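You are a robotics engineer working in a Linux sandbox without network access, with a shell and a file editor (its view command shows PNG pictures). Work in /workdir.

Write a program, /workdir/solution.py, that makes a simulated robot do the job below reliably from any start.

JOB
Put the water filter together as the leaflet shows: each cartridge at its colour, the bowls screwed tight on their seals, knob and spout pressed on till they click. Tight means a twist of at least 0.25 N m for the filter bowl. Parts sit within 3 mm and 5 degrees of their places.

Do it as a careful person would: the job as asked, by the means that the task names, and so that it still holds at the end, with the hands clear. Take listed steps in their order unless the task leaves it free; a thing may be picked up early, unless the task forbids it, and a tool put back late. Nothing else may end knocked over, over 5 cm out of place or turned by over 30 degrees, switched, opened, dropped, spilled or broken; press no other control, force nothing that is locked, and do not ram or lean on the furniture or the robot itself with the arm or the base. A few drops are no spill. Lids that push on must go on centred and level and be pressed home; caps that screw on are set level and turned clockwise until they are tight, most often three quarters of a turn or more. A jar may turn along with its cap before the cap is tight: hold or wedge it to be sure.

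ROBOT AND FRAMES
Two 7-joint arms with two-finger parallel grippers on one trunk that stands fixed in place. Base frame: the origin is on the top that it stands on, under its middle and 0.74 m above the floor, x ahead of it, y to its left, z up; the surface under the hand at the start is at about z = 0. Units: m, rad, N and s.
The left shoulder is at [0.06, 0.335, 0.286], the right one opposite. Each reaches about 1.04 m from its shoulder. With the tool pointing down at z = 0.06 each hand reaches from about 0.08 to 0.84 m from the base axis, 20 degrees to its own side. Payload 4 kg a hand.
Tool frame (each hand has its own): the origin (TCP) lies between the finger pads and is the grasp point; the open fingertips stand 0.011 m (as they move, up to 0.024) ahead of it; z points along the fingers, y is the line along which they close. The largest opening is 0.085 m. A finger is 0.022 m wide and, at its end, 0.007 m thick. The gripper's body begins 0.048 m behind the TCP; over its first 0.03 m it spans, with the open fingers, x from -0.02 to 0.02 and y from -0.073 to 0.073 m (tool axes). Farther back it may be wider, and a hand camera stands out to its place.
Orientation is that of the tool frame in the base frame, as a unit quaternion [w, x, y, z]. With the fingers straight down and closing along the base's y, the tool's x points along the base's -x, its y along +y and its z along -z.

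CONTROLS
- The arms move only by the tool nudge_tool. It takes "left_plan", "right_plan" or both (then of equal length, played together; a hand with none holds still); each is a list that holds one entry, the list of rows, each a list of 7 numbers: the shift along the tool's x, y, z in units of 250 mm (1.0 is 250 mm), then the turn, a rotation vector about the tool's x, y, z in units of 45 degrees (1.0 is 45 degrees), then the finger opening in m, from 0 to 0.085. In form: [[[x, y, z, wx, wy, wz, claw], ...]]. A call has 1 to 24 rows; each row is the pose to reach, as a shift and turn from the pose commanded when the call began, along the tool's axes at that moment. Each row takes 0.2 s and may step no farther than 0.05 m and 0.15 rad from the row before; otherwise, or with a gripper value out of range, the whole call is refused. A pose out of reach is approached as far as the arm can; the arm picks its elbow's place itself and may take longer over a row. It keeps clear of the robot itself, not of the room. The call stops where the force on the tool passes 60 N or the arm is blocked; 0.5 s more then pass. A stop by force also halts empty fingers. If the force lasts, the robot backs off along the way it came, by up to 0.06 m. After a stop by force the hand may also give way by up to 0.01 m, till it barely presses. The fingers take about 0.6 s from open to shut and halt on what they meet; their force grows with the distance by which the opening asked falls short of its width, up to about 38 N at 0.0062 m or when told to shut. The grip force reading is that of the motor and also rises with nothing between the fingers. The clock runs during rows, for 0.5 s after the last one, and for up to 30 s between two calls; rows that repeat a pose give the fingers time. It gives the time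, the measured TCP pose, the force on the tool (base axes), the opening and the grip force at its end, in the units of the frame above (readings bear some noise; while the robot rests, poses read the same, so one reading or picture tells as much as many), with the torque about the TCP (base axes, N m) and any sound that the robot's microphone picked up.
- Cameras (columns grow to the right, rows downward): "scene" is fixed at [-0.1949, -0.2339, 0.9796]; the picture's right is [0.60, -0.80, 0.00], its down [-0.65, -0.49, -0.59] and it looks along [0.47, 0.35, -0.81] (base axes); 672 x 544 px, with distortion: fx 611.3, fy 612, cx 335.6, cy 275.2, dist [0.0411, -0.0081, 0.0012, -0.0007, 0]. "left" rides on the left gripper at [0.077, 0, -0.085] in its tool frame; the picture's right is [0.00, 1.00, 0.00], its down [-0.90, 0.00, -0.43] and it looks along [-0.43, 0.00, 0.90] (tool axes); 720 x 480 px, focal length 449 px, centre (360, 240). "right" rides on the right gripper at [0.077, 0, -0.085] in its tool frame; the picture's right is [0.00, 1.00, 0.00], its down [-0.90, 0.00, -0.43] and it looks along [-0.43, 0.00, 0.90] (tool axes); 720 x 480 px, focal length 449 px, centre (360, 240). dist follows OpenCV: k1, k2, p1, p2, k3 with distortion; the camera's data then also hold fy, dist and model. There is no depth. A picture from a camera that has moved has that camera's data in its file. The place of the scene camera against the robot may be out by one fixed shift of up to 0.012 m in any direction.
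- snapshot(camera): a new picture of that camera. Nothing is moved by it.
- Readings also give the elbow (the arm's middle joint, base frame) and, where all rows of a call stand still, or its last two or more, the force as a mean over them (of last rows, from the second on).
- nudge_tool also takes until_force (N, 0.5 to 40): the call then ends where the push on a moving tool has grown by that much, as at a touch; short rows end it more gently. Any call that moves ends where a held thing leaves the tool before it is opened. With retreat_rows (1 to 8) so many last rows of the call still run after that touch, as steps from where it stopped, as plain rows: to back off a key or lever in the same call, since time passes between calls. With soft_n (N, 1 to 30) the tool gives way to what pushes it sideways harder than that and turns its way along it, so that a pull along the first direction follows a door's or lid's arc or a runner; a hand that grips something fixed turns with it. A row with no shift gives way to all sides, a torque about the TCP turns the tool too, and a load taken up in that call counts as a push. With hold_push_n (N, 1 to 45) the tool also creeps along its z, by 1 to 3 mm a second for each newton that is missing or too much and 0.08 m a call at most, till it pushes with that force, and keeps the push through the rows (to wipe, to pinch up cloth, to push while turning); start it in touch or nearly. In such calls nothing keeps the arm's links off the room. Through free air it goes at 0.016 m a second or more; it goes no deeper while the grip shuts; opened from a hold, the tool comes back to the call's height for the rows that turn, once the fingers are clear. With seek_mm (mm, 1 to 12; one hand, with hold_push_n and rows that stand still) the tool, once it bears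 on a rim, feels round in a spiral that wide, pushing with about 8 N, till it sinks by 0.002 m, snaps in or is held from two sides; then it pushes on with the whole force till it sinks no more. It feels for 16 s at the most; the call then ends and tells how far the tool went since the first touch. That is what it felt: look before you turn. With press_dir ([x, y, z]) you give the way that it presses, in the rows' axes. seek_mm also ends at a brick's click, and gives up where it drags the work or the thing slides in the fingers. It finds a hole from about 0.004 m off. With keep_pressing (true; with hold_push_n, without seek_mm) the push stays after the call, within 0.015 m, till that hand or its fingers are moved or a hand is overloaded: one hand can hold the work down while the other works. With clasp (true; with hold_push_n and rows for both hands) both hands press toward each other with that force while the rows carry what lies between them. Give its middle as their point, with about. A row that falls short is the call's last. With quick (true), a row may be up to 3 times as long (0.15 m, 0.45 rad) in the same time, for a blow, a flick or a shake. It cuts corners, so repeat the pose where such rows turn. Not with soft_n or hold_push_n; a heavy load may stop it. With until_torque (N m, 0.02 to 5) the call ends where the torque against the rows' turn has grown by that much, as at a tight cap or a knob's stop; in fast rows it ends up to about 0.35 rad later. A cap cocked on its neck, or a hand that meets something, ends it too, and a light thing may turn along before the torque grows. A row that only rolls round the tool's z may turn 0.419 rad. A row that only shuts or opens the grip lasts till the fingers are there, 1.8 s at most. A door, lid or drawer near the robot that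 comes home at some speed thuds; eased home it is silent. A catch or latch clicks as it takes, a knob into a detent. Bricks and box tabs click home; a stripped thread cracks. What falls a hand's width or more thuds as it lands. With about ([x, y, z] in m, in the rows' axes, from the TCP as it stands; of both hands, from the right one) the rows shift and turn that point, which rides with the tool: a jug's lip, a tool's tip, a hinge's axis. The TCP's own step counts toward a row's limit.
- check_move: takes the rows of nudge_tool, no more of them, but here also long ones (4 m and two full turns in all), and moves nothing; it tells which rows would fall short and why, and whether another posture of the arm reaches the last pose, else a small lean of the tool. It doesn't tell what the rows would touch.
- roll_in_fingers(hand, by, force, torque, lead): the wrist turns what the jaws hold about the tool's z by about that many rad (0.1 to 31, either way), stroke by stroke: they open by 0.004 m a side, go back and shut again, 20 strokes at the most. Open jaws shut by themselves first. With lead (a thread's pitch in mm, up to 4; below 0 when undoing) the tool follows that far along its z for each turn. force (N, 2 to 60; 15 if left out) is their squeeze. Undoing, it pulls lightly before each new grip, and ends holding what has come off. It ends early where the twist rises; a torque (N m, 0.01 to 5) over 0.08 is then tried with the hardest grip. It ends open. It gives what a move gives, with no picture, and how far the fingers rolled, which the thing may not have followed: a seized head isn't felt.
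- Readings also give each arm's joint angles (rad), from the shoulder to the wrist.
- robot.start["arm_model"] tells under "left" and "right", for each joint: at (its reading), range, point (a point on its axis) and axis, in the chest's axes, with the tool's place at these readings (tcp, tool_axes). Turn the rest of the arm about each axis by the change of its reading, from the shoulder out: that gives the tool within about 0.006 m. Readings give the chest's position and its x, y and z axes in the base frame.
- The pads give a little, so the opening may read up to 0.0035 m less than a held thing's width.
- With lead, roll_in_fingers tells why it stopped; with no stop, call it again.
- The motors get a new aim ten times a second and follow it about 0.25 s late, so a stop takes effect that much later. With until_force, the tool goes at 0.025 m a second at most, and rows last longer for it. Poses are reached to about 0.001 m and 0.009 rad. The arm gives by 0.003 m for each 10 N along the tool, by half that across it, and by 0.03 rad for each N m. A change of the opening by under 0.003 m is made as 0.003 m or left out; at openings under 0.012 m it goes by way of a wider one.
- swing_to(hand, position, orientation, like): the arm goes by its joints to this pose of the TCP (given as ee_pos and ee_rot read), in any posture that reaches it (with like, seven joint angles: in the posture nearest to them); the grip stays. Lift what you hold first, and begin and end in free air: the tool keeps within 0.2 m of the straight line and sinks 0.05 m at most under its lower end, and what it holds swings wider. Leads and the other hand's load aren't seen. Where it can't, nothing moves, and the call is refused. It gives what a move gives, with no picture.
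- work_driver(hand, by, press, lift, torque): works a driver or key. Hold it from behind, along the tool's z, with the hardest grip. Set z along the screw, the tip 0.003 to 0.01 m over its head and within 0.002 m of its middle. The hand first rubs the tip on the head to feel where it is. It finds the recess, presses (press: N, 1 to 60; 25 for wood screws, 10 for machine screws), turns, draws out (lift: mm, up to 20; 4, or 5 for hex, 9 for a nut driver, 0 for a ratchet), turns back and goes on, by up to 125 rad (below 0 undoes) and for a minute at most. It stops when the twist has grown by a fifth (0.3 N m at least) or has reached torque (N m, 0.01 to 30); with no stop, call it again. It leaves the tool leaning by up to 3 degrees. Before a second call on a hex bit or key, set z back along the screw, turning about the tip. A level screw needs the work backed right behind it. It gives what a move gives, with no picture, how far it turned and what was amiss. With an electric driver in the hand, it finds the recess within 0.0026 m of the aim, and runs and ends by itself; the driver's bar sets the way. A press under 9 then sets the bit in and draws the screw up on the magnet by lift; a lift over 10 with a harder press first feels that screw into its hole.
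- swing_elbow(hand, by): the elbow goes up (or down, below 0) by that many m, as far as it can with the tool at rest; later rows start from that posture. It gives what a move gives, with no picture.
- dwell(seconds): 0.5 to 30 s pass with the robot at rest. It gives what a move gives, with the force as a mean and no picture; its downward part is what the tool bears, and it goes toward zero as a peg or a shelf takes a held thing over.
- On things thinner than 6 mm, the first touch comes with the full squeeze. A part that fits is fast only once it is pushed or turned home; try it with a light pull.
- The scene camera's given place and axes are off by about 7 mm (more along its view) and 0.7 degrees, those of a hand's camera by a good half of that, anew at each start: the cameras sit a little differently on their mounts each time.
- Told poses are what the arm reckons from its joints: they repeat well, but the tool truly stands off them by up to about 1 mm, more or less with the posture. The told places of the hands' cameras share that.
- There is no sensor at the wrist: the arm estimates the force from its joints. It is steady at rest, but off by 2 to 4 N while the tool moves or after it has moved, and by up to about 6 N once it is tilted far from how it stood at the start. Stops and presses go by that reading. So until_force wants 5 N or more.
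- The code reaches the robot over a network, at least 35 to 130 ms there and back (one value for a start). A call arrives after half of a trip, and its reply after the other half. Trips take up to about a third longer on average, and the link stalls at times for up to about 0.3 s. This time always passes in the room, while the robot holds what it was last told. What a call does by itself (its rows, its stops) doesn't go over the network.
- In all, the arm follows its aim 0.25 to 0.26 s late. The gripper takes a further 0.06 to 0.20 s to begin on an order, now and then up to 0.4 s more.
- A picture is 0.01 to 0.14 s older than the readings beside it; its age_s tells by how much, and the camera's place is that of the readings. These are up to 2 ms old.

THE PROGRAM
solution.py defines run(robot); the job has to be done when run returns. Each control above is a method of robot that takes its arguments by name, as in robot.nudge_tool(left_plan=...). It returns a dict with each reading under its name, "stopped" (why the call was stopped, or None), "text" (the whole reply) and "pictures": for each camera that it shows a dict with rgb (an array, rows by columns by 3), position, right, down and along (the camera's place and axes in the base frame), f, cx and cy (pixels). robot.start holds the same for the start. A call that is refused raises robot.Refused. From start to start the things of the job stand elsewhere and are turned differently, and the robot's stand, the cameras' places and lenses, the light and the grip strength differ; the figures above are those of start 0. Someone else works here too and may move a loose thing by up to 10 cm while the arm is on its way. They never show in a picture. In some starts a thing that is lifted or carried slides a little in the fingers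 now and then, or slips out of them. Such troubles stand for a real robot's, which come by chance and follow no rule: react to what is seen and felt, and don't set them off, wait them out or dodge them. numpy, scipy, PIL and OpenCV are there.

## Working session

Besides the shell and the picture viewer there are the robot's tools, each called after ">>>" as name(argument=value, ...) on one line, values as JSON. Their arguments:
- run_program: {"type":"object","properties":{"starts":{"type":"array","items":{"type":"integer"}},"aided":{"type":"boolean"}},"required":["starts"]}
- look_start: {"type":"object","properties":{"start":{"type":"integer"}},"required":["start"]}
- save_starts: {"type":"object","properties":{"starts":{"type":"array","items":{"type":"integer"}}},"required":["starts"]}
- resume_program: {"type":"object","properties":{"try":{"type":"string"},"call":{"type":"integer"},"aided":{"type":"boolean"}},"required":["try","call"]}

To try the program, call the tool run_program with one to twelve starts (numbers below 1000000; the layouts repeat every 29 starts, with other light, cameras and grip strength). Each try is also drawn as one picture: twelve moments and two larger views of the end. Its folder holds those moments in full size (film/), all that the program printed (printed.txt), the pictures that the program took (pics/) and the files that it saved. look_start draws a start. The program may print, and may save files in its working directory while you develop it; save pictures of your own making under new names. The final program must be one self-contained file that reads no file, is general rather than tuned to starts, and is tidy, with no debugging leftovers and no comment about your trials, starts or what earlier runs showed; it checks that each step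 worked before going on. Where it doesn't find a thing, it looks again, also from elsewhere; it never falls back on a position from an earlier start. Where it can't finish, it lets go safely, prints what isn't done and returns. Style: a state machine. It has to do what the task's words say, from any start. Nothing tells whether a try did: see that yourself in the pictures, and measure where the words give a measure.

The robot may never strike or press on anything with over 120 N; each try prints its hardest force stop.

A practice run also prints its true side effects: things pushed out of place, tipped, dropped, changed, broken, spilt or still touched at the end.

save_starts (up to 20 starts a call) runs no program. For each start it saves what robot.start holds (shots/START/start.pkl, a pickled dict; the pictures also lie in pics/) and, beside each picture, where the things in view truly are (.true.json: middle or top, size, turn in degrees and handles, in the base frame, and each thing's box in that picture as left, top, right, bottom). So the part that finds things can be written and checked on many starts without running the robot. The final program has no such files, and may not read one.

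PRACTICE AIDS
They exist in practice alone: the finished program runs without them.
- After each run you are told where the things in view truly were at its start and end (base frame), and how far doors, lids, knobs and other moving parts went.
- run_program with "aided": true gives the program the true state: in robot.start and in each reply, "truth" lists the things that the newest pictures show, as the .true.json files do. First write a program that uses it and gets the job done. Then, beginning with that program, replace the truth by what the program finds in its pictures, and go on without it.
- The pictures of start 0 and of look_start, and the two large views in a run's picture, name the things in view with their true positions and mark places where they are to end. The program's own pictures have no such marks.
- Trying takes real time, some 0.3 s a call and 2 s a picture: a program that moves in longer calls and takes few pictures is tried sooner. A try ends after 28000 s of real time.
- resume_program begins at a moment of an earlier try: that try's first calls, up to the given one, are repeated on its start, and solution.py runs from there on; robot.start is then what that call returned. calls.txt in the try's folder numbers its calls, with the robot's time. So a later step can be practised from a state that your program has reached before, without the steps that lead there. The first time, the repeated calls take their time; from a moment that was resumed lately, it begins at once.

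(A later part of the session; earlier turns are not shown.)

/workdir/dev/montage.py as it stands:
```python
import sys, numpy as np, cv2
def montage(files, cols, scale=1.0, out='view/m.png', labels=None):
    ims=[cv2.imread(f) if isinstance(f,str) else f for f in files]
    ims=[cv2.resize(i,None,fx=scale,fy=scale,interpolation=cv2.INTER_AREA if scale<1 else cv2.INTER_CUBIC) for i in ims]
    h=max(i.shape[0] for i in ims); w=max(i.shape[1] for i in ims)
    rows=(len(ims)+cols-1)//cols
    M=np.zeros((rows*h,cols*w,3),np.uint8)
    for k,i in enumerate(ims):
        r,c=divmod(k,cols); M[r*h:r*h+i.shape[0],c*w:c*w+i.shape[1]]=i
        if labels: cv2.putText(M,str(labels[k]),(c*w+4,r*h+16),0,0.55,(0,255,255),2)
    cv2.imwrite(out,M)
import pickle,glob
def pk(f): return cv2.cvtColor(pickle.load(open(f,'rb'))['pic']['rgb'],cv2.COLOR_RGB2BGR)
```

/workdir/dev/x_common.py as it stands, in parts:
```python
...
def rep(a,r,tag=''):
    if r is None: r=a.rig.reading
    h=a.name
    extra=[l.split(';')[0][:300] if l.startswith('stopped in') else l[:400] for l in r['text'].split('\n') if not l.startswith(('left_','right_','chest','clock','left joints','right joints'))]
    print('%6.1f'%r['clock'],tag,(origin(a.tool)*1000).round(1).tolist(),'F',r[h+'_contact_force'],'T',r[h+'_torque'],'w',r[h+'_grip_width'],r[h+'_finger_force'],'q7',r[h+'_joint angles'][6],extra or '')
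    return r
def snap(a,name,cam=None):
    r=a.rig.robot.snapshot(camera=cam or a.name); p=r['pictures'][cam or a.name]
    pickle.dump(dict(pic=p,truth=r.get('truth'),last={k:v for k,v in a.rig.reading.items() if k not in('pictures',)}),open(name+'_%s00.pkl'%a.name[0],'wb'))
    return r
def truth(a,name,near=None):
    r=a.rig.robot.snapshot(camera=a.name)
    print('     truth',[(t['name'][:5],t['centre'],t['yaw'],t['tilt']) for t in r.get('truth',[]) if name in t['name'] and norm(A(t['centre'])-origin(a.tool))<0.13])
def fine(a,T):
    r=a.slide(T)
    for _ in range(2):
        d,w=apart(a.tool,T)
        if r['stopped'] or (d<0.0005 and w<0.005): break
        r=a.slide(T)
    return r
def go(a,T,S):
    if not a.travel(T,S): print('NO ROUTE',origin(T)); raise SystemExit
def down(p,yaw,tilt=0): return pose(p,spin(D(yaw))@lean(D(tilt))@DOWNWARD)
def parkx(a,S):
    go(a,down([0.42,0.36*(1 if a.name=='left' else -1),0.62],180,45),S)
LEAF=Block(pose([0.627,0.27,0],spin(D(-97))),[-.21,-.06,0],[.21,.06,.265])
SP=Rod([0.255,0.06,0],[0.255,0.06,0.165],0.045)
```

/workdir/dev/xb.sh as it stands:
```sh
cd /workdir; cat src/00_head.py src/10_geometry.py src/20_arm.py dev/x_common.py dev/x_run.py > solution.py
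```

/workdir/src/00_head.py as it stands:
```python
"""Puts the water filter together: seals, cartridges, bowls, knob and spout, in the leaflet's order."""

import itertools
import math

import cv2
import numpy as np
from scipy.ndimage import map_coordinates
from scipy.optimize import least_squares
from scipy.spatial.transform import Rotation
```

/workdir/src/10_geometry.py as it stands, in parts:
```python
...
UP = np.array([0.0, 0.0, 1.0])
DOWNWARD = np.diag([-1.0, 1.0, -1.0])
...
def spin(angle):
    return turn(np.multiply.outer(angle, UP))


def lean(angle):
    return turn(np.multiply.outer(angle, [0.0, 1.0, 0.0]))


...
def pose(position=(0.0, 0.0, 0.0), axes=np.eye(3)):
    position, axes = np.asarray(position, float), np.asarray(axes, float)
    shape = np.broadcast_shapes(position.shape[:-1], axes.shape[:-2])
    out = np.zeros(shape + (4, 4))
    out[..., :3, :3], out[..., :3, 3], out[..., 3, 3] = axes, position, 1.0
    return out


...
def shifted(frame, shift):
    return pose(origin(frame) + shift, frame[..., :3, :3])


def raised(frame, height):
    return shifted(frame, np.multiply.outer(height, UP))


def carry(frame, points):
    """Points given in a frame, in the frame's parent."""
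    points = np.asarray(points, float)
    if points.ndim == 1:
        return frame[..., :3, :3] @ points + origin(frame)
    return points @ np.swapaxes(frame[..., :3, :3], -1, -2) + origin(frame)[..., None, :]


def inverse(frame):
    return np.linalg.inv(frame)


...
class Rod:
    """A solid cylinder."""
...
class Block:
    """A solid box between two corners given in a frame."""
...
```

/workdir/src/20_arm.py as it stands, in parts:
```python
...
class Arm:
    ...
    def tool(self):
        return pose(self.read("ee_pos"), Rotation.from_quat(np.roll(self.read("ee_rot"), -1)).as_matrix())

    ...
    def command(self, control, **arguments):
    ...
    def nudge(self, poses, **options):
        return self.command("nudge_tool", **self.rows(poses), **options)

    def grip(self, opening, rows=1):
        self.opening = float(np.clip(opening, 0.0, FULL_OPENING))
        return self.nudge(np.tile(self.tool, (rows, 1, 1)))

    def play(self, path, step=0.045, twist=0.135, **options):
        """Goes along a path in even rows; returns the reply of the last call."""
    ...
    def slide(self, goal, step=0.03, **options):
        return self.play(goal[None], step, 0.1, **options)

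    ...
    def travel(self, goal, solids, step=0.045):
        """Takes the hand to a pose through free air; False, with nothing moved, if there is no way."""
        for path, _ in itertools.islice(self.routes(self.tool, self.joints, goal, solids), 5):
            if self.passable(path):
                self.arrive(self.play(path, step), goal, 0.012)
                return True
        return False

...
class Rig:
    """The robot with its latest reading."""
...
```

```bash
cd /workdir && d=$(ls -d runs/* | tail -1); cat $d/printed.txt | head -3;  python3 -c "
import sys; sys.path.insert(0,'dev')
from montage import *
fs=sorted(glob.glob('$d/pics/*_right.png'))[1:25]
ims=[cv2.imread(f)[140:480,130:590] for f in fs]
montage(ims,7,0.48,'view/m.png',[f.split('/')[-1][:3] for f in fs])"
```

```text
0.0579 11.2
    cocked tcp [267.2 159.9  38.2] w 0.0579 10.5 [([0.262, 0.16, 0.024], 20)] [([0.249, 0.207, 0.016], -87.0)] 
    up tcp [267.1 160.3  68.9] w 0.0685 0.1 [([0.261, 0.16, 0.022], 19)] [([0.249, 0.207, 0.016], -87.0)] 
```

View /workdir/view/m.png

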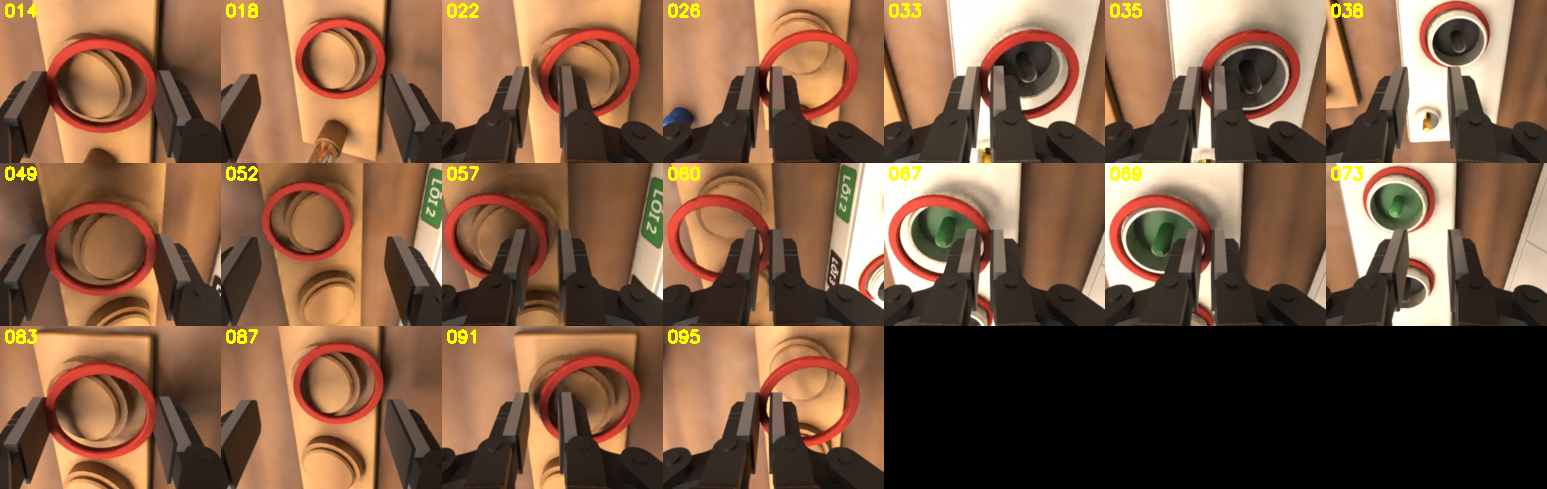

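```bash
cd /workdir && cp dev/x_run.py dev/x_seal_ok.py && cat > dev/x_run.py <<'EOF'
def run(robot):
    rig=Rig(robot); L,R=rig.arms['left'],rig.arms['right']
    S=[LEAF,SP,Rod([0.177,0.42,0],[0.177,0.42,0.104],0.02),Block(pose(),[0.34,0,0],[0.445,0.38,0.056])]
    parkx(L,S)
    a=R
    NECK=[[0.395,0.3276],[0.3949,0.2396],[0.3948,0.1515]]
    for s,az,pt,dd,n in [([0.2517,0.1596],0,14,0.011,NECK[2]),([0.2477,0.2388],0,14,0.011,NECK[1])]:
        F0=pose(s+[0.0225],spin(D(az)))
        T=down(s+[0.0225],-90,0)@pose([0,0,-0.0155])
        G=inverse(F0)@T
        a.opening=0.07
        go(a,raised(T,0.04),S); fine(a,T); a.grip(0.063); a.grip(0.055)
        path=np.array([F0@pose([d,0,z],lean(D(al)))@G for d,al,z in [(0.001,6,0.0013),(0.002,12,0.0022),(0.005,15,0.0022),(0.008,18,0.0022),(dd,20,0.0015)]])
        a.nudge(path); a.grip(0.068); a.slide(raised(a.tool,0.03))
        Fc=F0@pose([0.0105,0,0],lean(D(20)))
        W=pose(carry(Fc,[-0.0268,0,0]),spin(D(az))@lean(D(pt))@spin(D(-az))@T[:3,:3])@pose([0,0,-0.024+0.002])
        a.opening=0.016
        a.slide(raised(W,0.025)); a.slide(raised(W,0.005)); a.slide(W,0.003,until_force=5); a.grip(0); H=inverse(Fc)@a.tool; a.slide(raised(W,0.06))
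        P=pose(n+[0.058],spin(D(az))@lean(D(6)))@H
        a.slide(raised(P,0.02)); fine(a,P); rep(a,a.slide(raised(P,-0.012),0.003,until_force=5),'down'); a.grip(0.022); a.slide(raised(P,0.06))
    parkx(R,S); a=L
    for k,(s,yaw,tilt,yaw2) in enumerate([([0.452,0.5065],-90,0,-90),([0.3256,0.5724],-90,0,-90),([0.177,0.4197],-150,-30,180)]):
        n=NECK[k]; a.opening=0.06
        go(a,down(s+[0.17],yaw,tilt),S); fine(a,down(s+[0.09],yaw,tilt))
        rep(a,a.grip(0.03),'grip'); rep(a,a.slide(down(s+[0.26],yaw,tilt)),'lift')
        if k==2: tilt=-30; yaw2=10
        go(a,down(n+[0.26],yaw2,tilt),S[:2]); fine(a,down(n+[0.16],yaw2,tilt))
        rep(a,a.slide(down(n+[0.115],yaw2,tilt),0.003,until_force=6),'set')
        a.grip(0.06); a.slide(down(n+[0.26],yaw2,tilt))
    parkx(L,S); a=R
    S=[LEAF,SP,Block(pose(),[0.34,0,0],[0.445,0.38,0.056]),Block(pose(),[0.37,0.13,0],[0.42,0.35,0.14])]
    a.opening=0.085
    B=pose([0.413,-0.061,0.0285],spin(D(4))@lean(np.pi/2))@pose([0,0,-0.0535])
    G=pose([0,0,0.083],spin(np.pi)@lean(D(50))@DOWNWARD)
    go(a,raised(B@G,0.1),S); fine(a,B@G); rep(a,a.grip(0.05),'grip'); rep(a,a.slide(raised(B@G,0.15)),'lift'); snap(a,'bowlC'); truth(a,'bowl')
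    for az in (90,60,120,30,0):
        B2=pose(NECK[2]+[0.15],spin(D(az)))
        if a.travel(B2@G,S): print('az',az); break
    rep(a,None,'over'); print(a.joints); snap(a,'bowlD'); truth(a,'bowl')
EOF
bash dev/xb.sh
```

```text
(no output)
```

>>> run_program(starts=[58], aided=true)

```text
start 58: the program ran to its end; ended at 145 s after 108 calls; force stops 0; side effects: wf bowl1 is still touched; picture: runs/018_start58/film.png
truly, at the start (base frame, m): rubber seal middle [0.244, 0.319, 0.023], turned -87.0 degrees; white cartridge middle [0.453, 0.507, 0.052], turned -85.0 degrees; rubber seal middle [0.248, 0.239, 0.023], turned -87.0 degrees; green cartridge middle [0.326, 0.573, 0.052], turned 80.0 degrees; rubber seal middle [0.252, 0.16, 0.023], turned -87.0 degrees; filter bowl middle [0.193, -0.097, 0.028], turned -83.0 degrees; filter bowl middle [0.413, -0.061, 0.028], turned 94.0 degrees; filter bowl middle [0.447, -0.258, 0.028], turned 146.0 degrees; spout middle [0.257, 0.055, 0.086], turned 3.0 degrees; tap knob middle [0.12, 0.05, 0.013], turned 103.0 degrees; leaflet middle [0.627, 0.27, 0.133], turned -97.0 degrees; parts board middle [0.249, 0.208, 0.016], turned -87.0 degrees
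truly, at the end (base frame, m): rubber seal middle [0.247, 0.327, 0.023], turned -87.0 degrees; white cartridge middle [0.394, 0.328, 0.086], turned -90.0 degrees; rubber seal middle [0.258, 0.247, 0.022], turned -72.0 degrees; green cartridge middle [0.395, 0.241, 0.086], turned 80.0 degrees; rubber seal middle [0.394, 0.152, 0.037], turned -90.0 degrees; black cartridge middle [0.395, 0.152, 0.086], turned 118.0 degrees; filter bowl middle [0.193, -0.097, 0.028], turned -83.0 degrees; filter bowl middle [0.394, 0.153, 0.204], turned 177.0 degrees; filter bowl middle [0.447, -0.258, 0.028], turned 146.0 degrees; spout middle [0.259, 0.064, 0.086], turned 3.0 degrees; tap knob middle [0.12, 0.05, 0.013], turned 103.0 degrees; parts board middle [0.253, 0.217, 0.016], turned -88.0 degrees; leaflet middle [0.627, 0.27, 0.133], turned -97.0 degrees
  28.6 down [368.7, 151.4, 74.3] F [-0.3, 0.9, 1.1] T [-0.21, -0.11, 0.16] w 0.0072 47.7 q7 0.665 ['stopped in row 5 (right hand): the force on the tool changed by as much as was asked']
  51.5 down [366.9, 239.6, 71.6] F [-0.7, 0.7, 2.5] T [-0.3, 0.12, 0.03] w 0.0 38.8 q7 0.548 
  66.9 grip [451.5, 506.3, 91.0] F [0.0, 0.9, 1.1] T [-0.1, 0.01, 0.14] w 0.0347 18.7 q7 -0.471 
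  68.8 lift [451.7, 506.5, 260.4] F [0.4, 0.8, -0.6] T [-0.12, 0.08, 0.0] w 0.0347 19.1 q7 -0.712 
  76.8 set [394.8, 327.2, 124.4] F [0.6, 0.9, 0.7] T [0.1, -0.01, 0.11] w 0.0344 17.0 q7 -0.956 ['stopped in row 14 (left hand): the force on the tool changed by as much as was asked']
  84.1 grip [325.5, 572.5, 90.0] F [0.7, -0.6, 1.7] T [0.13, 0.15, 0.04] w 0.0355 25.1 q7 -0.119 
  85.9 lift [326.1, 572.1, 260.5] F [1.1, -0.5, -0.4] T [0.15, 0.23, 0.03] w 0.0355 24.2 q7 -0.476 
  95.9 set [394.4, 239.9, 124.2] F [0.4, 0.8, 1.4] T [-0.12, 0.06, 0.07] w 0.0355 24.4 q7 -1.239 ['stopped in row 14 (left hand): the force on the tool changed by as much as was asked']
 105.1 grip [176.6, 419.8, 90.5] F [2.9, -3.9, 1.4] T [0.46, 0.29, -0.26] w 0.0339 18.7 q7 0.564 
 106.8 lift [176.3, 419.1, 260.0] F [1.9, -2.9, -0.9] T [0.41, 0.26, -0.15] w 0.0339 18.3 q7 0.185 
 120.6 set [394.7, 151.9, 125.4] F [0.1, 2.5, 0.1] T [-0.1, 0.02, -0.11] w 0.0339 18.9 q7 1.023 ['stopped in row 14 (left hand): the force on the tool changed by as much as was asked']
 138.8 grip [442.2, -59.4, 28.8] F [0.0, 2.7, 2.1] T [-0.29, 0.02, 0.31] w 0.0563 26.6 q7 -0.14 
 140.3 lift [441.9, -59.1, 178.4] F [-1.2, 2.0, -1.2] T [-0.26, -0.17, 0.26] w 0.0563 25.8 q7 -0.215 
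     truth [('filte', [0.413, -0.061, 0.176], 94.0, 86)]
az 90
 144.6 over [394.6, 151.4, 232.9] F [-0.1, 2.8, -0.6] T [-0.31, 0.24, -0.1] w 0.0563 26.1 q7 1.894 
[ 0.272  0.546 -0.51   1.874 -1.133  0.45   1.894]
     truth [('filte', [0.394, 0.153, 0.204], 177.0, 3)]
```

```bash
cd /workdir && d=$(ls -d runs/* | tail -1); tail -3 $d/calls.txt;  python3 -c "
import sys; sys.path.insert(0,'dev')
from montage import *
fs=sorted(glob.glob('$d/bowl*.pkl'))
montage([pk(f) for f in fs]+[cv2.imread(sorted(glob.glob('$d/film/*'))[-1])],3,0.7,'view/m.png')"
```

```text
106 144.6 s nudge_tool
107 144.7 s snapshot
108 144.7 s snapshot
```

View /workdir/view/m.png

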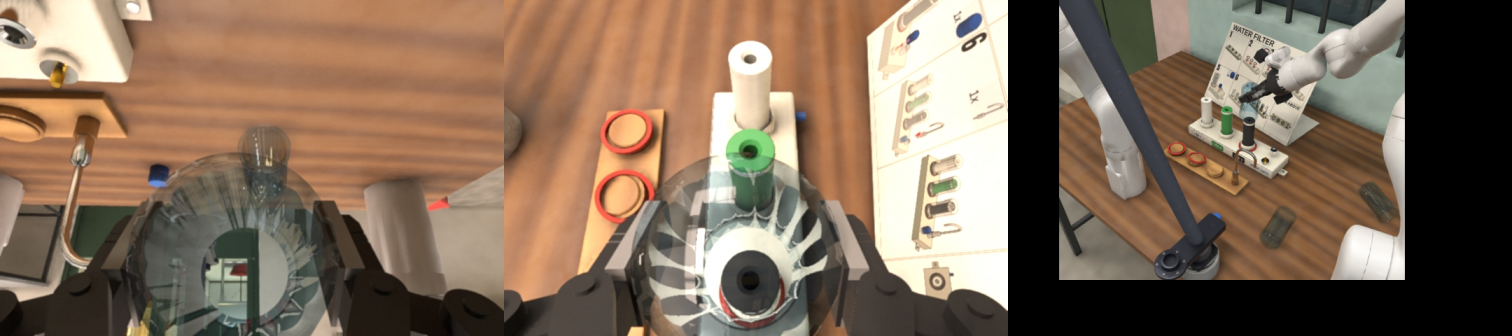

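```bash
cd /workdir && cat > dev/x_run.py <<'EOF'
def run(robot):
    rig=Rig(robot); L,R=rig.arms['left'],rig.arms['right']
    a=R; a.opening=0.05
    S=[LEAF,SP,Block(pose(),[0.34,0,0],[0.445,0.38,0.056]),Block(pose(),[0.37,0.21,0],[0.42,0.35,0.14]),Rod([0.3948,0.1515,0],[0.3948,0.1515,0.158],0.0285)]
    n=[0.3948,0.1515]
    T=a.tool
    rep(a,a.slide(raised(T,-0.085),0.02,until_force=8),'down'); truth(a,'bowl')
    rep(a,a.slide(raised(T,-0.115),0.003,until_force=6),'down'); truth(a,'bowl'); truth(a,'black')
    a.grip(0.085); truth(a,'bowl'); a.slide(a.tool@pose([0,0,-0.07])); snap(a,'rest'); truth(a,'bowl')
    go(a,down(n+[0.2],-90),S); snap(a,'above')
    a.opening=0.07
    fine(a,down(n+[0.14],-90)); snap(a,'around'); rep(a,a.grip(0.0),'grip'); truth(a,'bowl')
    for k in range(4):
        T=a.tool
        rows=T@pose([0,0,0],spin(np.arange(1,11)*0.12))
        r=rep(a,a.nudge(rows,hold_push_n=6,until_torque=0.35),'turn'); truth(a,'bowl')
        if r['stopped']: break
        if k%2==1:
            a.grip(0.07); a.play(a.tool@pose([0,0,0],spin(-np.arange(1,21)*0.12))); rep(a,a.grip(0),'regrip')
    rep(a,a.command('dwell',seconds=1),'dwell'); a.grip(0.07); rep(a,a.command('dwell',seconds=1),'dwell'); truth(a,'bowl'); truth(a,'seal')
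    a.slide(raised(a.tool,0.06)); snap(a,'done')
EOF
bash dev/xb.sh
```

```text
(no output)
```

>>> resume_program(try="018_start58", call=106, aided=true)

```text
start 58: the program ran to its end; ended at 192 s after 38 calls; force stops 0; side effects: none; picture: runs/019_start58/film.png
truly, at the start (base frame, m): rubber seal middle [0.244, 0.319, 0.023], turned -87.0 degrees; white cartridge middle [0.453, 0.507, 0.052], turned -85.0 degrees; rubber seal middle [0.248, 0.239, 0.023], turned -87.0 degrees; green cartridge middle [0.326, 0.573, 0.052], turned 80.0 degrees; rubber seal middle [0.252, 0.16, 0.023], turned -87.0 degrees; filter bowl middle [0.193, -0.097, 0.028], turned -83.0 degrees; filter bowl middle [0.413, -0.061, 0.028], turned 94.0 degrees; filter bowl middle [0.447, -0.258, 0.028], turned 146.0 degrees; spout middle [0.257, 0.055, 0.086], turned 3.0 degrees; tap knob middle [0.12, 0.05, 0.013], turned 103.0 degrees; leaflet middle [0.627, 0.27, 0.133], turned -97.0 degrees; parts board middle [0.249, 0.208, 0.016], turned -87.0 degrees
truly, at the end (base frame, m): rubber seal middle [0.247, 0.327, 0.023], turned -87.0 degrees; white cartridge middle [0.394, 0.328, 0.086], turned -90.0 degrees; rubber seal middle [0.258, 0.247, 0.022], turned -72.0 degrees; green cartridge middle [0.395, 0.241, 0.086], turned 80.0 degrees; rubber seal middle [0.394, 0.152, 0.037], turned -90.0 degrees; black cartridge middle [0.395, 0.152, 0.086], turned 118.0 degrees; filter bowl middle [0.193, -0.097, 0.028], turned -83.0 degrees; filter bowl middle [0.395, 0.152, 0.099], turned -99.0 degrees; spout middle [0.259, 0.064, 0.086], turned 3.0 degrees; tap knob middle [0.12, 0.05, 0.013], turned 103.0 degrees; parts board middle [0.253,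 0.217, 0.016], turned -88.0 degrees; leaflet middle [0.627, 0.27, 0.133], turned -97.0 degrees
 148.5 down [394.7, 151.6, 147.5] F [0.3, 1.8, -0.5] T [-0.34, 0.3, -0.07] w 0.0563 26.2 q7 2.428 
     truth [('filte', [0.395, 0.153, 0.119], 177.0, 3)]
 150.8 down [394.9, 152.0, 132.9] F [0.4, 2.8, -0.8] T [-0.3, 0.14, -0.05] w 0.0563 26.0 q7 2.618 ['stopped in row 8 (right hand): the force on the tool changed by as much as was asked']
     truth [('filte', [0.395, 0.153, 0.104], 177.0, 0)]
     truth [('black', [0.395, 0.152, 0.086], 118.0, 0)]
     truth [('filte', [0.395, 0.152, 0.102], 176.0, 0)]
     truth [('filte', [0.395, 0.152, 0.102], 176.0, 0)]
 159.1 grip [395.0, 151.8, 140.4] F [0.6, 0.2, 1.1] T [-0.15, 0.0, 0.1] w 0.0563 47.4 q7 0.782 
     truth [('filte', [0.395, 0.152, 0.102], 176.0, 0)]
 161.8 turn [394.7, 152.0, 139.8] F [0.0, 0.2, 6.9] T [-0.32, 0.15, 0.08] w 0.0563 47.9 q7 -0.295 
     truth [('filte', [0.395, 0.152, 0.101], 107.0, 0)]
 164.8 turn [394.6, 152.4, 139.2] F [-1.4, 0.7, 5.4] T [-0.3, 0.05, 0.13] w 0.0563 48.3 q7 -1.379 
     truth [('filte', [0.395, 0.152, 0.1], 38.0, 0)]
 172.1 regrip [394.8, 151.5, 136.3] F [0.3, 0.9, 0.1] T [-0.1, 0.08, -0.03] w 0.0552 47.4 q7 0.728 
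 175.9 turn [394.4, 152.0, 135.7] F [-1.8, -1.8, 6.9] T [-0.14, 0.12, 0.27] w 0.0552 48.2 q7 -0.337 
     truth [('filte', [0.395, 0.152, 0.1], -30.0, 0)]
 178.5 turn [394.7, 152.7, 135.3] F [-0.6, 1.1, 6.5] T [-0.5, 0.4, 0.08] w 0.0552 47.8 q7 -1.412 
     truth [('filte', [0.395, 0.152, 0.099], -99.0, 0)]
 186.0 regrip [395.1, 151.6, 132.4] F [0.2, 1.0, -0.6] T [-0.24, 0.03, 0.19] w 0.0563 47.1 q7 0.691 
 187.6 dwell [395.1, 151.6, 132.4] F [0.2, 0.9, -0.6] T [-0.25, 0.02, 0.2] w 0.0563 47.8 q7 0.691 
 190.1 dwell [395.1, 151.6, 132.4] F [0.3, 1.0, -0.7] T [-0.24, 0.02, 0.21] w 0.0704 0.0 q7 0.691 
     truth [('filte', [0.395, 0.152, 0.099], -99.0, 0)]
     truth [('rubbe', [0.394, 0.152, 0.037], -90.0, 0)]
```

```bash
cd /workdir && tail -6 runs/019_start58/calls.txt; cat > dev/x_run.py <<'EOF'
def run(robot):
    rig=Rig(robot); L,R=rig.arms['left'],rig.arms['right']
    a=R; a.opening=0.07
    n=[0.3948,0.1515]
    fine(a,down(n+[0.137],-90))
    for k in range(3):
        r=a.command('roll_in_fingers',hand='right',by=8,torque=0.4,lead=4,force=20); rep(a,r,'roll'); print({k:v for k,v in r.items() if not k.startswith(('left','right','chest','text','pictures','truth'))}); truth(a,'bowl')
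    a.opening=0.07; a.grip(0.07); fine(a,down(n+[0.13],-90)); a.grip(0)
    T=a.tool
    for k in range(8):
        rep(a,a.nudge((a.tool@pose([0,0,0],spin(0.03)))[None].repeat(3,0)),'step')
    truth(a,'bowl'); truth(a,'seal')
    a.grip(0.07); rep(a,a.command('dwell',seconds=1),'dwell'); truth(a,'bowl')
EOF
bash dev/xb.sh
```

```text
139 188.6 s nudge_tool
140 190.1 s dwell
141 190.2 s snapshot
142 190.3 s snapshot
143 191.4 s nudge_tool
144 191.5 s snapshot
```

>>> resume_program(try="019_start58", call=143, aided=true)

```text
start 58: the program ran to its end; ended at 298 s after 27 calls; force stops 0; side effects: none; picture: runs/020_start58/film.png
truly, at the start (base frame, m): rubber seal middle [0.244, 0.319, 0.023], turned -87.0 degrees; white cartridge middle [0.453, 0.507, 0.052], turned -85.0 degrees; rubber seal middle [0.248, 0.239, 0.023], turned -87.0 degrees; green cartridge middle [0.326, 0.573, 0.052], turned 80.0 degrees; rubber seal middle [0.252, 0.16, 0.023], turned -87.0 degrees; filter bowl middle [0.193, -0.097, 0.028], turned -83.0 degrees; filter bowl middle [0.413, -0.061, 0.028], turned 94.0 degrees; filter bowl middle [0.447, -0.258, 0.028], turned 146.0 degrees; spout middle [0.257, 0.055, 0.086], turned 3.0 degrees; tap knob middle [0.12, 0.05, 0.013], turned 103.0 degrees; leaflet middle [0.627, 0.27, 0.133], turned -97.0 degrees; parts board middle [0.249, 0.208, 0.016], turned -87.0 degrees
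truly, at the end (base frame, m): rubber seal middle [0.247, 0.327, 0.023], turned -87.0 degrees; white cartridge middle [0.394, 0.328, 0.086], turned -90.0 degrees; rubber seal middle [0.258, 0.247, 0.022], turned -72.0 degrees; green cartridge middle [0.395, 0.241, 0.086], turned 80.0 degrees; rubber seal middle [0.394, 0.152, 0.037], turned -91.0 degrees; black cartridge middle [0.395, 0.152, 0.086], turned 118.0 degrees; filter bowl middle [0.193, -0.097, 0.028], turned -83.0 degrees; filter bowl middle [0.395, 0.152, 0.093], turned 173.0 degrees; filter bowl middle [0.447, -0.258, 0.028], turned 146.0 degrees; spout middle [0.259, 0.064, 0.086], turned 3.0 degrees; tap knob middle [0.12, 0.05, 0.013], turned 103.0 degrees; parts board middle [0.253, 0.217, 0.016], turned -88.0 degrees; leaflet middle [0.627, 0.27, 0.133], turned -97.0 degrees
 228.2 roll [395.0, 152.2, 133.1] F [0.5, 0.1, -0.7] T [-0.2, 0.09, 0.05] w 0.0704 0.0 q7 -0.963 ['fingers rolled: 7.994', 'strokes: 4']
{'stopped': None, 'clock': 228.2, 'fingers rolled': 7.994, 'strokes': 4}
     truth [('filte', [0.395, 0.152, 0.095], 162.0, 0)]
 268.2 roll [395.2, 151.5, 131.7] F [-1.2, 0.9, 1.2] T [-0.28, -0.08, 0.2] w 0.0701 0.1 q7 -0.049 ['fingers rolled: 5.812', 'strokes: 5', 'stopped: the twist at the wrist rose to the torque asked for']
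{'stopped': 'the twist at the wrist rose to the torque asked for', 'clock': 268.2, 'fingers rolled': 5.812, 'strokes': 5}
     truth [('filte', [0.395, 0.152, 0.093], 178.0, 0)]
 280.0 roll [394.7, 151.8, 132.2] F [0.5, 1.1, 0.0] T [-0.32, 0.01, 0.07] w 0.0704 0.0 q7 -0.176 ['fingers rolled: 0.035', 'strokes: 2', 'stopped: the twist at the wrist rose to the torque asked for']
{'stopped': 'the twist at the wrist rose to the torque asked for', 'clock': 280.0, 'fingers rolled': 0.035, 'strokes': 2}
     truth [('filte', [0.395, 0.152, 0.093], 174.0, 0)]
 287.4 step [395.0, 150.8, 129.5] F [-2.1, -2.0, 2.0] T [-0.25, -0.37, 0.81] w 0.0563 48.0 q7 0.456 
 288.6 step [394.9, 151.3, 129.4] F [-0.2, -1.0, 1.9] T [-0.31, 0.56, 1.08] w 0.0563 48.4 q7 0.438 
 289.8 step [394.9, 150.8, 129.4] F [0.2, 1.2, 0.2] T [-0.27, 0.41, 0.99] w 0.0563 47.3 q7 0.414 
 290.9 step [394.9, 151.3, 129.3] F [-1.4, -0.5, 1.7] T [-0.22, 0.49, 1.07] w 0.0563 47.9 q7 0.379 
 292.1 step [394.8, 151.0, 129.2] F [-1.9, 0.0, -0.9] T [-0.02, 0.24, 0.82] w 0.0563 47.9 q7 0.351 
 293.2 step [394.9, 151.6, 129.3] F [-2.3, 0.8, 0.4] T [-0.37, 0.25, 0.84] w 0.0563 48.0 q7 0.321 
 294.4 step [394.8, 151.1, 129.3] F [-2.0, 1.1, 0.4] T [-0.44, 0.35, 0.8] w 0.0563 48.6 q7 0.295 
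 295.6 step [394.8, 151.3, 129.3] F [-2.7, 0.6, 1.1] T [-0.35, 0.45, 0.56] w 0.056 47.2 q7 0.267 
     truth [('filte', [0.395, 0.152, 0.093], 173.0, 0)]
     truth [('rubbe', [0.394, 0.152, 0.037], -91.0, 0)]
 298.3 dwell [395.8, 151.1, 129.8] F [-0.4, 0.8, 0.5] T [-0.28, -0.12, 0.18] w 0.0701 0.2 q7 0.257 
     truth [('filte', [0.395, 0.152, 0.093], 173.0, 0)]
```

```bash
cd /workdir && tail -2 runs/020_start58/calls.txt; cat > dev/x_run.py <<'EOF'
def run(robot):
    rig=Rig(robot); L,R=rig.arms['left'],rig.arms['right']
    a=R; a.opening=0.07
    a.slide(raised(a.tool,0.08))
    S=[LEAF,SP,Block(pose(),[0.34,0,0],[0.445,0.38,0.056]),Block(pose(),[0.37,0.21,0],[0.42,0.35,0.14]),Rod([0.3948,0.1515,0],[0.3948,0.1515,0.148],0.0285),Rod([.19,-.04,.028],[.19,-.15,.028],.03)]
    k=[0.120,0.050]; st=[0.3676,0.0646]; so=[0.4127,0.0643]
    a.opening=0.05
    go(a,down(k+[0.08],-90),S); snap(a,'knobA'); fine(a,down(k+[0.029],-90)); rep(a,a.grip(0),'grip'); a.slide(down(k+[0.12],-90)); snap(a,'knobB'); truth(a,'knob')
    go(a,down(st+[0.11],-90),S); fine(a,down(st+[0.088],-90)); snap(a,'knobC'); truth(a,'knob')
    rep(a,a.slide(down(st+[0.06],-90),0.003,until_force=6),'touch'); truth(a,'knob')
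    for f in (10,20,30,40):
        rep(a,a.nudge(np.tile(a.tool,(6,1,1)),hold_push_n=f),'push%d'%f); truth(a,'knob')
    a.grip(0.05); a.slide(raised(a.tool,0.05)); snap(a,'knobD'); truth(a,'knob')
    h=[0.2578,0.095]
    a.opening=0.03
    go(a,down(h+[0.2],-90),S); snap(a,'spoutA'); fine(a,down(h+[0.124],-90)); snap(a,'spoutB'); rep(a,a.grip(0),'grip'); truth(a,'spout')
    rep(a,a.slide(down(h+[0.2],-90),0.01),'lift'); snap(a,'spoutC'); truth(a,'spout')
    S.remove(SP)
    go(a,down(so+[0.2],180),S); fine(a,down(so+[0.18],180)); snap(a,'spoutD'); truth(a,'spout')
EOF
bash dev/xb.sh
```

```text
169 298.3 s dwell
170 298.4 s snapshot
```

>>> resume_program(try="020_start58", call=169, aided=true)

```text
start 58: the program ran to its end; ended at 338 s after 49 calls; force stops 0; side effects: wf spout is still touched; picture: runs/021_start58/film.png
truly, at the start (base frame, m): rubber seal middle [0.244, 0.319, 0.023], turned -87.0 degrees; white cartridge middle [0.453, 0.507, 0.052], turned -85.0 degrees; rubber seal middle [0.248, 0.239, 0.023], turned -87.0 degrees; green cartridge middle [0.326, 0.573, 0.052], turned 80.0 degrees; rubber seal middle [0.252, 0.16, 0.023], turned -87.0 degrees; filter bowl middle [0.193, -0.097, 0.028], turned -83.0 degrees; filter bowl middle [0.413, -0.061, 0.028], turned 94.0 degrees; filter bowl middle [0.447, -0.258, 0.028], turned 146.0 degrees; spout middle [0.257, 0.055, 0.086], turned 3.0 degrees; tap knob middle [0.12, 0.05, 0.013], turned 103.0 degrees; leaflet middle [0.627, 0.27, 0.133], turned -97.0 degrees; parts board middle [0.249, 0.208, 0.016], turned -87.0 degrees
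truly, at the end (base frame, m): rubber seal middle [0.247, 0.327, 0.023], turned -87.0 degrees; white cartridge middle [0.394, 0.328, 0.086], turned -90.0 degrees; rubber seal middle [0.259, 0.247, 0.022], turned -71.0 degrees; green cartridge middle [0.395, 0.241, 0.086], turned 80.0 degrees; rubber seal middle [0.394, 0.152, 0.037], turned -91.0 degrees; black cartridge middle [0.395, 0.152, 0.086], turned 118.0 degrees; filter bowl middle [0.193, -0.097, 0.028], turned -83.0 degrees; filter bowl middle [0.395, 0.152, 0.093], turned 173.0 degrees; filter bowl middle [0.447, -0.258, 0.028], turned 146.0 degrees; spout middle [0.383, 0.064, 0.141], turned -88.0 degrees; parts board middle [0.253, 0.216, 0.016], turned -87.0 degrees; leaflet middle [0.627, 0.27, 0.133], turned -97.0 degrees
 305.9 grip [120.5, 49.6, 29.0] F [0.8, 0.8, 0.9] T [-0.16, 0.04, 0.08] w 0.0 38.7 q7 -0.152 
     truth [('tap k', [0.058, 0.061, 0.013], 103.0, 0)]
     truth []
 313.3 touch [367.4, 64.8, 77.0] F [0.3, 1.0, 0.9] T [-0.26, 0.1, 0.03] w 0.0 38.9 q7 0.476 ['stopped in row 7 (right hand): the force on the tool changed by as much as was asked']
     truth []
 315.1 push10 [367.3, 64.8, 76.9] F [-1.5, -1.7, 10.1] T [-0.33, 0.15, 0.03] w 0.0 38.1 q7 0.475 
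     truth []
 316.9 push20 [367.3, 64.8, 76.9] F [-3.5, -4.5, 19.5] T [-0.38, 0.19, 0.04] w 0.0 38.7 q7 0.473 
     truth []
 318.8 push30 [367.5, 64.9, 76.9] F [-5.8, -7.6, 30.6] T [-0.47, 0.26, 0.05] w 0.0 38.4 q7 0.473 
     truth []
 320.6 push40 [367.5, 64.9, 76.9] F [-7.8, -10.4, 40.3] T [-0.53, 0.31, 0.04] w 0.0 38.2 q7 0.471 
     truth []
     truth []
 329.8 grip [258.1, 94.5, 124.3] F [-0.5, 1.1, 0.2] T [-0.26, 0.07, 0.12] w 0.008 48.1 q7 0.248 
     truth [('spout', [0.259, 0.065, 0.086], 2.0, 2)]
 332.1 lift [258.0, 94.6, 199.7] F [-0.1, 2.5, -1.8] T [-0.46, -0.1, 0.07] w 0.008 47.7 q7 0.281 
     truth [('spout', [0.259, 0.065, 0.161], 2.0, 2)]
     truth [('spout', [0.383, 0.064, 0.141], -88.0, 2)]
```

```bash
cd /workdir && d=$(ls -d runs/* | tail -1); tail -3 $d/calls.txt;  python3 -c "
import sys; sys.path.insert(0,'dev')
from montage import *
fs=sorted(glob.glob('$d/knob*.pkl')+glob.glob('$d/spout*.pkl'))
montage([pk(f) for f in fs],4,0.55,'view/m.png',[f.split('/')[-1][:6] for f in fs])"
```

```text
216 337.6 s nudge_tool
217 337.6 s snapshot
218 337.7 s snapshot
```

View /workdir/view/m.png

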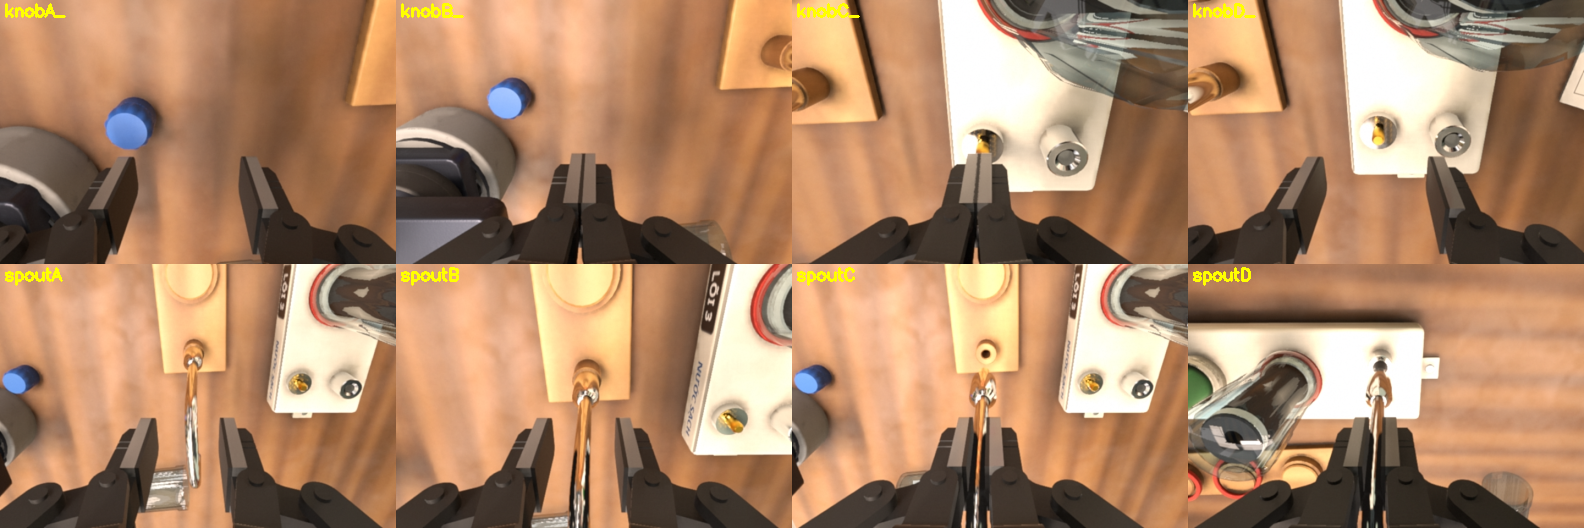

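```bash
cd /workdir && cat > dev/x_run.py <<'EOF'
def run(robot):
    rig=Rig(robot); L,R=rig.arms['left'],rig.arms['right']
    a=R; a.opening=0.0
    st=[0.3676,0.0646]; so=[0.4127,0.0643]
    rep(a,a.slide(down(so+[0.13],180),0.003,until_force=6),'touch'); truth(a,'spout')
    for f in (10,15,20,25,30,40):
        r=rep(a,a.nudge(np.tile(a.tool,(6,1,1)),hold_push_n=f),'push%d'%f); truth(a,'spout')
        print([k for k in r if not k.startswith(('left','right','chest'))])
    rep(a,a.slide(raised(a.tool,0.003),0.001,until_force=8),'pull'); truth(a,'spout')
    a.grip(0.03); a.slide(raised(a.tool,0.08)); snap(a,'spoutE'); truth(a,'spout')
    S=[LEAF,Block(pose(),[0.34,0,0],[0.445,0.38,0.056]),Block(pose(),[0.37,0.21,0],[0.42,0.35,0.14]),Rod([0.3948,0.1515,0],[0.3948,0.1515,0.148],0.0285),Rod([.19,-.04,.028],[.19,-.15,.028],.03),Block(pose(),[.35,.055,0],[.42,.075,.187])]
    a.opening=0.045
    for i,(p,yaw,tilt) in enumerate([([0.2,0.0,0.2],180,20),([0.2,0.05,0.3],180,35),([0.16,-0.13,0.25],130,25),([0.16,0.15,0.25],-130,25),([0.3,0,0.4],180,60)]):
        if a.travel(down(p,yaw,tilt),S): snap(a,'mast%d'%i)
        else: print('no',i)
EOF
bash dev/xb.sh
```

```text
(no output)
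```

>>> resume_program(try="021_start58", call=216, aided=true)

```text
start 58: the program ran to its end; ended at 358 s after 23 calls; force stops 0; side effects: none; picture: runs/022_start58/film.png
truly, at the start (base frame, m): rubber seal middle [0.244, 0.319, 0.023], turned -87.0 degrees; white cartridge middle [0.453, 0.507, 0.052], turned -85.0 degrees; rubber seal middle [0.248, 0.239, 0.023], turned -87.0 degrees; green cartridge middle [0.326, 0.573, 0.052], turned 80.0 degrees; rubber seal middle [0.252, 0.16, 0.023], turned -87.0 degrees; filter bowl middle [0.193, -0.097, 0.028], turned -83.0 degrees; filter bowl middle [0.413, -0.061, 0.028], turned 94.0 degrees; filter bowl middle [0.447, -0.258, 0.028], turned 146.0 degrees; spout middle [0.257, 0.055, 0.086], turned 3.0 degrees; tap knob middle [0.12, 0.05, 0.013], turned 103.0 degrees; leaflet middle [0.627, 0.27, 0.133], turned -97.0 degrees; parts board middle [0.249, 0.208, 0.016], turned -87.0 degrees
truly, at the end (base frame, m): rubber seal middle [0.247, 0.327, 0.023], turned -87.0 degrees; white cartridge middle [0.394, 0.328, 0.086], turned -90.0 degrees; rubber seal middle [0.259, 0.247, 0.022], turned -71.0 degrees; green cartridge middle [0.395, 0.241, 0.086], turned 80.0 degrees; filter bowl middle [0.193, -0.097, 0.028], turned -83.0 degrees; spout middle [0.385, 0.064, 0.111], turned -88.0 degrees; tap knob middle [0.058, 0.061, 0.013], turned 103.0 degrees; parts board middle [0.253, 0.216, 0.016], turned -87.0 degrees
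 340.6 touch [412.9, 65.2, 149.6] F [-0.1, 1.8, 1.8] T [-0.36, 0.08, 0.1] w 0.008 48.0 q7 -0.796 ['stopped in row 13 (right hand): the force on the tool changed by as much as was asked']
     truth [('spout', [0.383, 0.064, 0.111], -88.0, 2)]
 342.5 push10 [412.9, 65.3, 149.4] F [-0.7, 0.5, 9.9] T [-0.45, 0.19, 0.12] w 0.008 48.4 q7 -0.796 
     truth [('spout', [0.383, 0.064, 0.111], -88.0, 2)]
['stopped', 'text', 'clock', 'truth', 'pictures']
 344.3 push15 [413.0, 65.5, 149.2] F [-1.6, -0.3, 14.2] T [-0.53, 0.18, 0.13] w 0.008 47.9 q7 -0.796 
     truth [('spout', [0.383, 0.064, 0.111], -88.0, 2)]
['stopped', 'text', 'clock', 'truth', 'pictures']
 346.2 push20 [415.4, 65.2, 148.0] F [-0.3, -2.9, 17.7] T [-0.31, 0.3, 0.06] w 0.008 47.6 q7 -0.792 ['heard: snap']
     truth [('spout', [0.385, 0.064, 0.111], -88.0, 0)]
['stopped', 'text', 'clock', 'heard', 'truth', 'pictures']
 348.0 push25 [415.4, 65.2, 147.8] F [-2.5, -4.6, 23.9] T [-0.39, 0.21, 0.05] w 0.008 47.5 q7 -0.794 
     truth [('spout', [0.385, 0.064, 0.111], -88.0, 0)]
['stopped', 'text', 'clock', 'truth', 'pictures']
 349.9 push30 [415.8, 65.1, 142.7] F [0.1, -4.2, 26.5] T [-0.49, 0.12, 0.15] w 0.008 48.0 q7 -0.796 
     truth [('spout', [0.385, 0.064, 0.111], -88.0, 0)]
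['stopped', 'text', 'clock', 'truth', 'pictures']
 351.7 push40 [416.3, 65.2, 128.9] F [-3.5, -7.1, 36.7] T [-0.58, 0.15, 0.18] w 0.008 48.0 q7 -0.796 
     truth [('spout', [0.385, 0.064, 0.111], -88.0, 0)]
['stopped', 'text', 'clock', 'truth', 'pictures']
 353.1 pull [416.3, 65.2, 128.8] F [-2.1, -5.7, 32.1] T [-0.54, 0.16, 0.17] w 0.008 48.1 q7 -0.794 
     truth [('spout', [0.385, 0.064, 0.111], -88.0, 0)]
     truth [('spout', [0.385, 0.064, 0.111], -88.0, 0)]
no 1
no 2
no 3
no 4
```

```bash
cd /workdir && d=$(ls -d runs/* | tail -1); tail -3 $d/calls.txt;  python3 -c "
import sys; sys.path.insert(0,'dev')
from montage import *
fs=sorted(glob.glob('$d/mast*.pkl')+glob.glob('$d/spout*.pkl'))
montage([pk(f) for f in fs],3,0.7,'view/m.png',[f.split('/')[-1][:6] for f in fs])"
```

```text
237 356.0 s check_move
238 358.0 s nudge_tool
239 358.1 s snapshot
```

View /workdir/view/m.png

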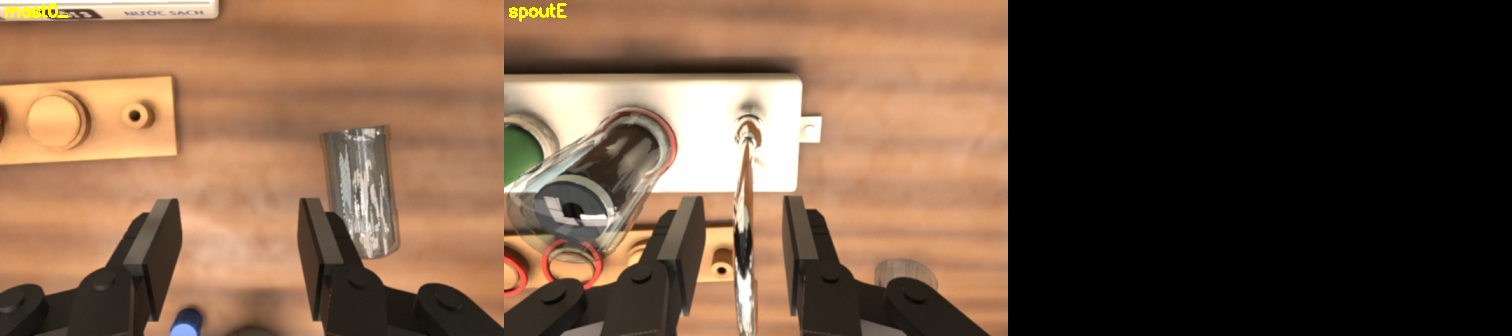

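```bash
cd /workdir && cat > dev/x_run.py <<'EOF'
def run(robot):
    rig=Rig(robot); L,R=rig.arms['left'],rig.arms['right']
    a=R; a.opening=0.07
    a.slide(raised(a.tool,0.08))
    S=[LEAF,SP,Block(pose(),[0.34,0,0],[0.445,0.38,0.056]),Block(pose(),[0.37,0.21,0],[0.42,0.35,0.14]),Rod([0.3948,0.1515,0],[0.3948,0.1515,0.148],0.0285),Rod([.19,-.04,.028],[.19,-.15,.028],.03)]
    k=[0.120,0.050]; st=[0.3676,0.0646]; so=[0.4127,0.0643]
    a.opening=0.05
    for i,(p,yaw,tilt) in enumerate([([0.2,-0.05,0.3],170,-30),([0.14,-0.12,0.2],140,-20),([0.16,0.1,0.2],-150,-20),([0.17,0.0,0.12],180,-25)]):
        if a.travel(down(p,yaw,tilt),S): r=snap(a,'mast%d'%i)
        else: print('no',i)
    go(a,down(k+[0.08],-90),S); r=snap(a,'knobA')
    k=[t for t in r['truth'] if 'knob' in t['name']][0]['centre'][:2]; print(k)
    for yaw,tilt in [(-90,0),(-135,-15),(-135,-25),(45,25)]:
        if a.travel(down(k+[0.07],yaw,tilt),S): print(yaw,tilt); break
    r=snap(a,'knobA2'); k=[t for t in r['truth'] if 'knob' in t['name']][0]['centre'][:2]; print(k)
    G=down([0,0,0.0],yaw,tilt)@pose([0,0,-0.014])
    fine(a,shifted(G,k+[0.016])); rep(a,a.grip(0),'grip'); a.slide(shifted(G,k+[0.12])); snap(a,'knobB'); truth(a,'knob')
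    for yaw in (-90,-60,-120,180):
        G=down([0,0,0.0],yaw,tilt)@pose([0,0,-0.014])
        if a.travel(shifted(G,st+[0.095]),S): print(yaw); break
    fine(a,shifted(G,st+[0.076])); snap(a,'knobC'); truth(a,'knob')
    rep(a,a.slide(shifted(G,st+[0.05]),0.003,until_force=6),'touch'); truth(a,'knob')
    for f in (10,15,20,25,30):
        r=rep(a,a.nudge(np.tile(a.tool,(6,1,1)),hold_push_n=f,press_dir=(a.tool[:3,:3].T@-UP).tolist()),'push%d'%f); truth(a,'knob')
        if r.get('heard'): break
    a.grip(0.05); a.slide(raised(a.tool,0.05)); snap(a,'knobD'); truth(a,'knob')
EOF
bash dev/xb.sh
```

```text
(no output)
```

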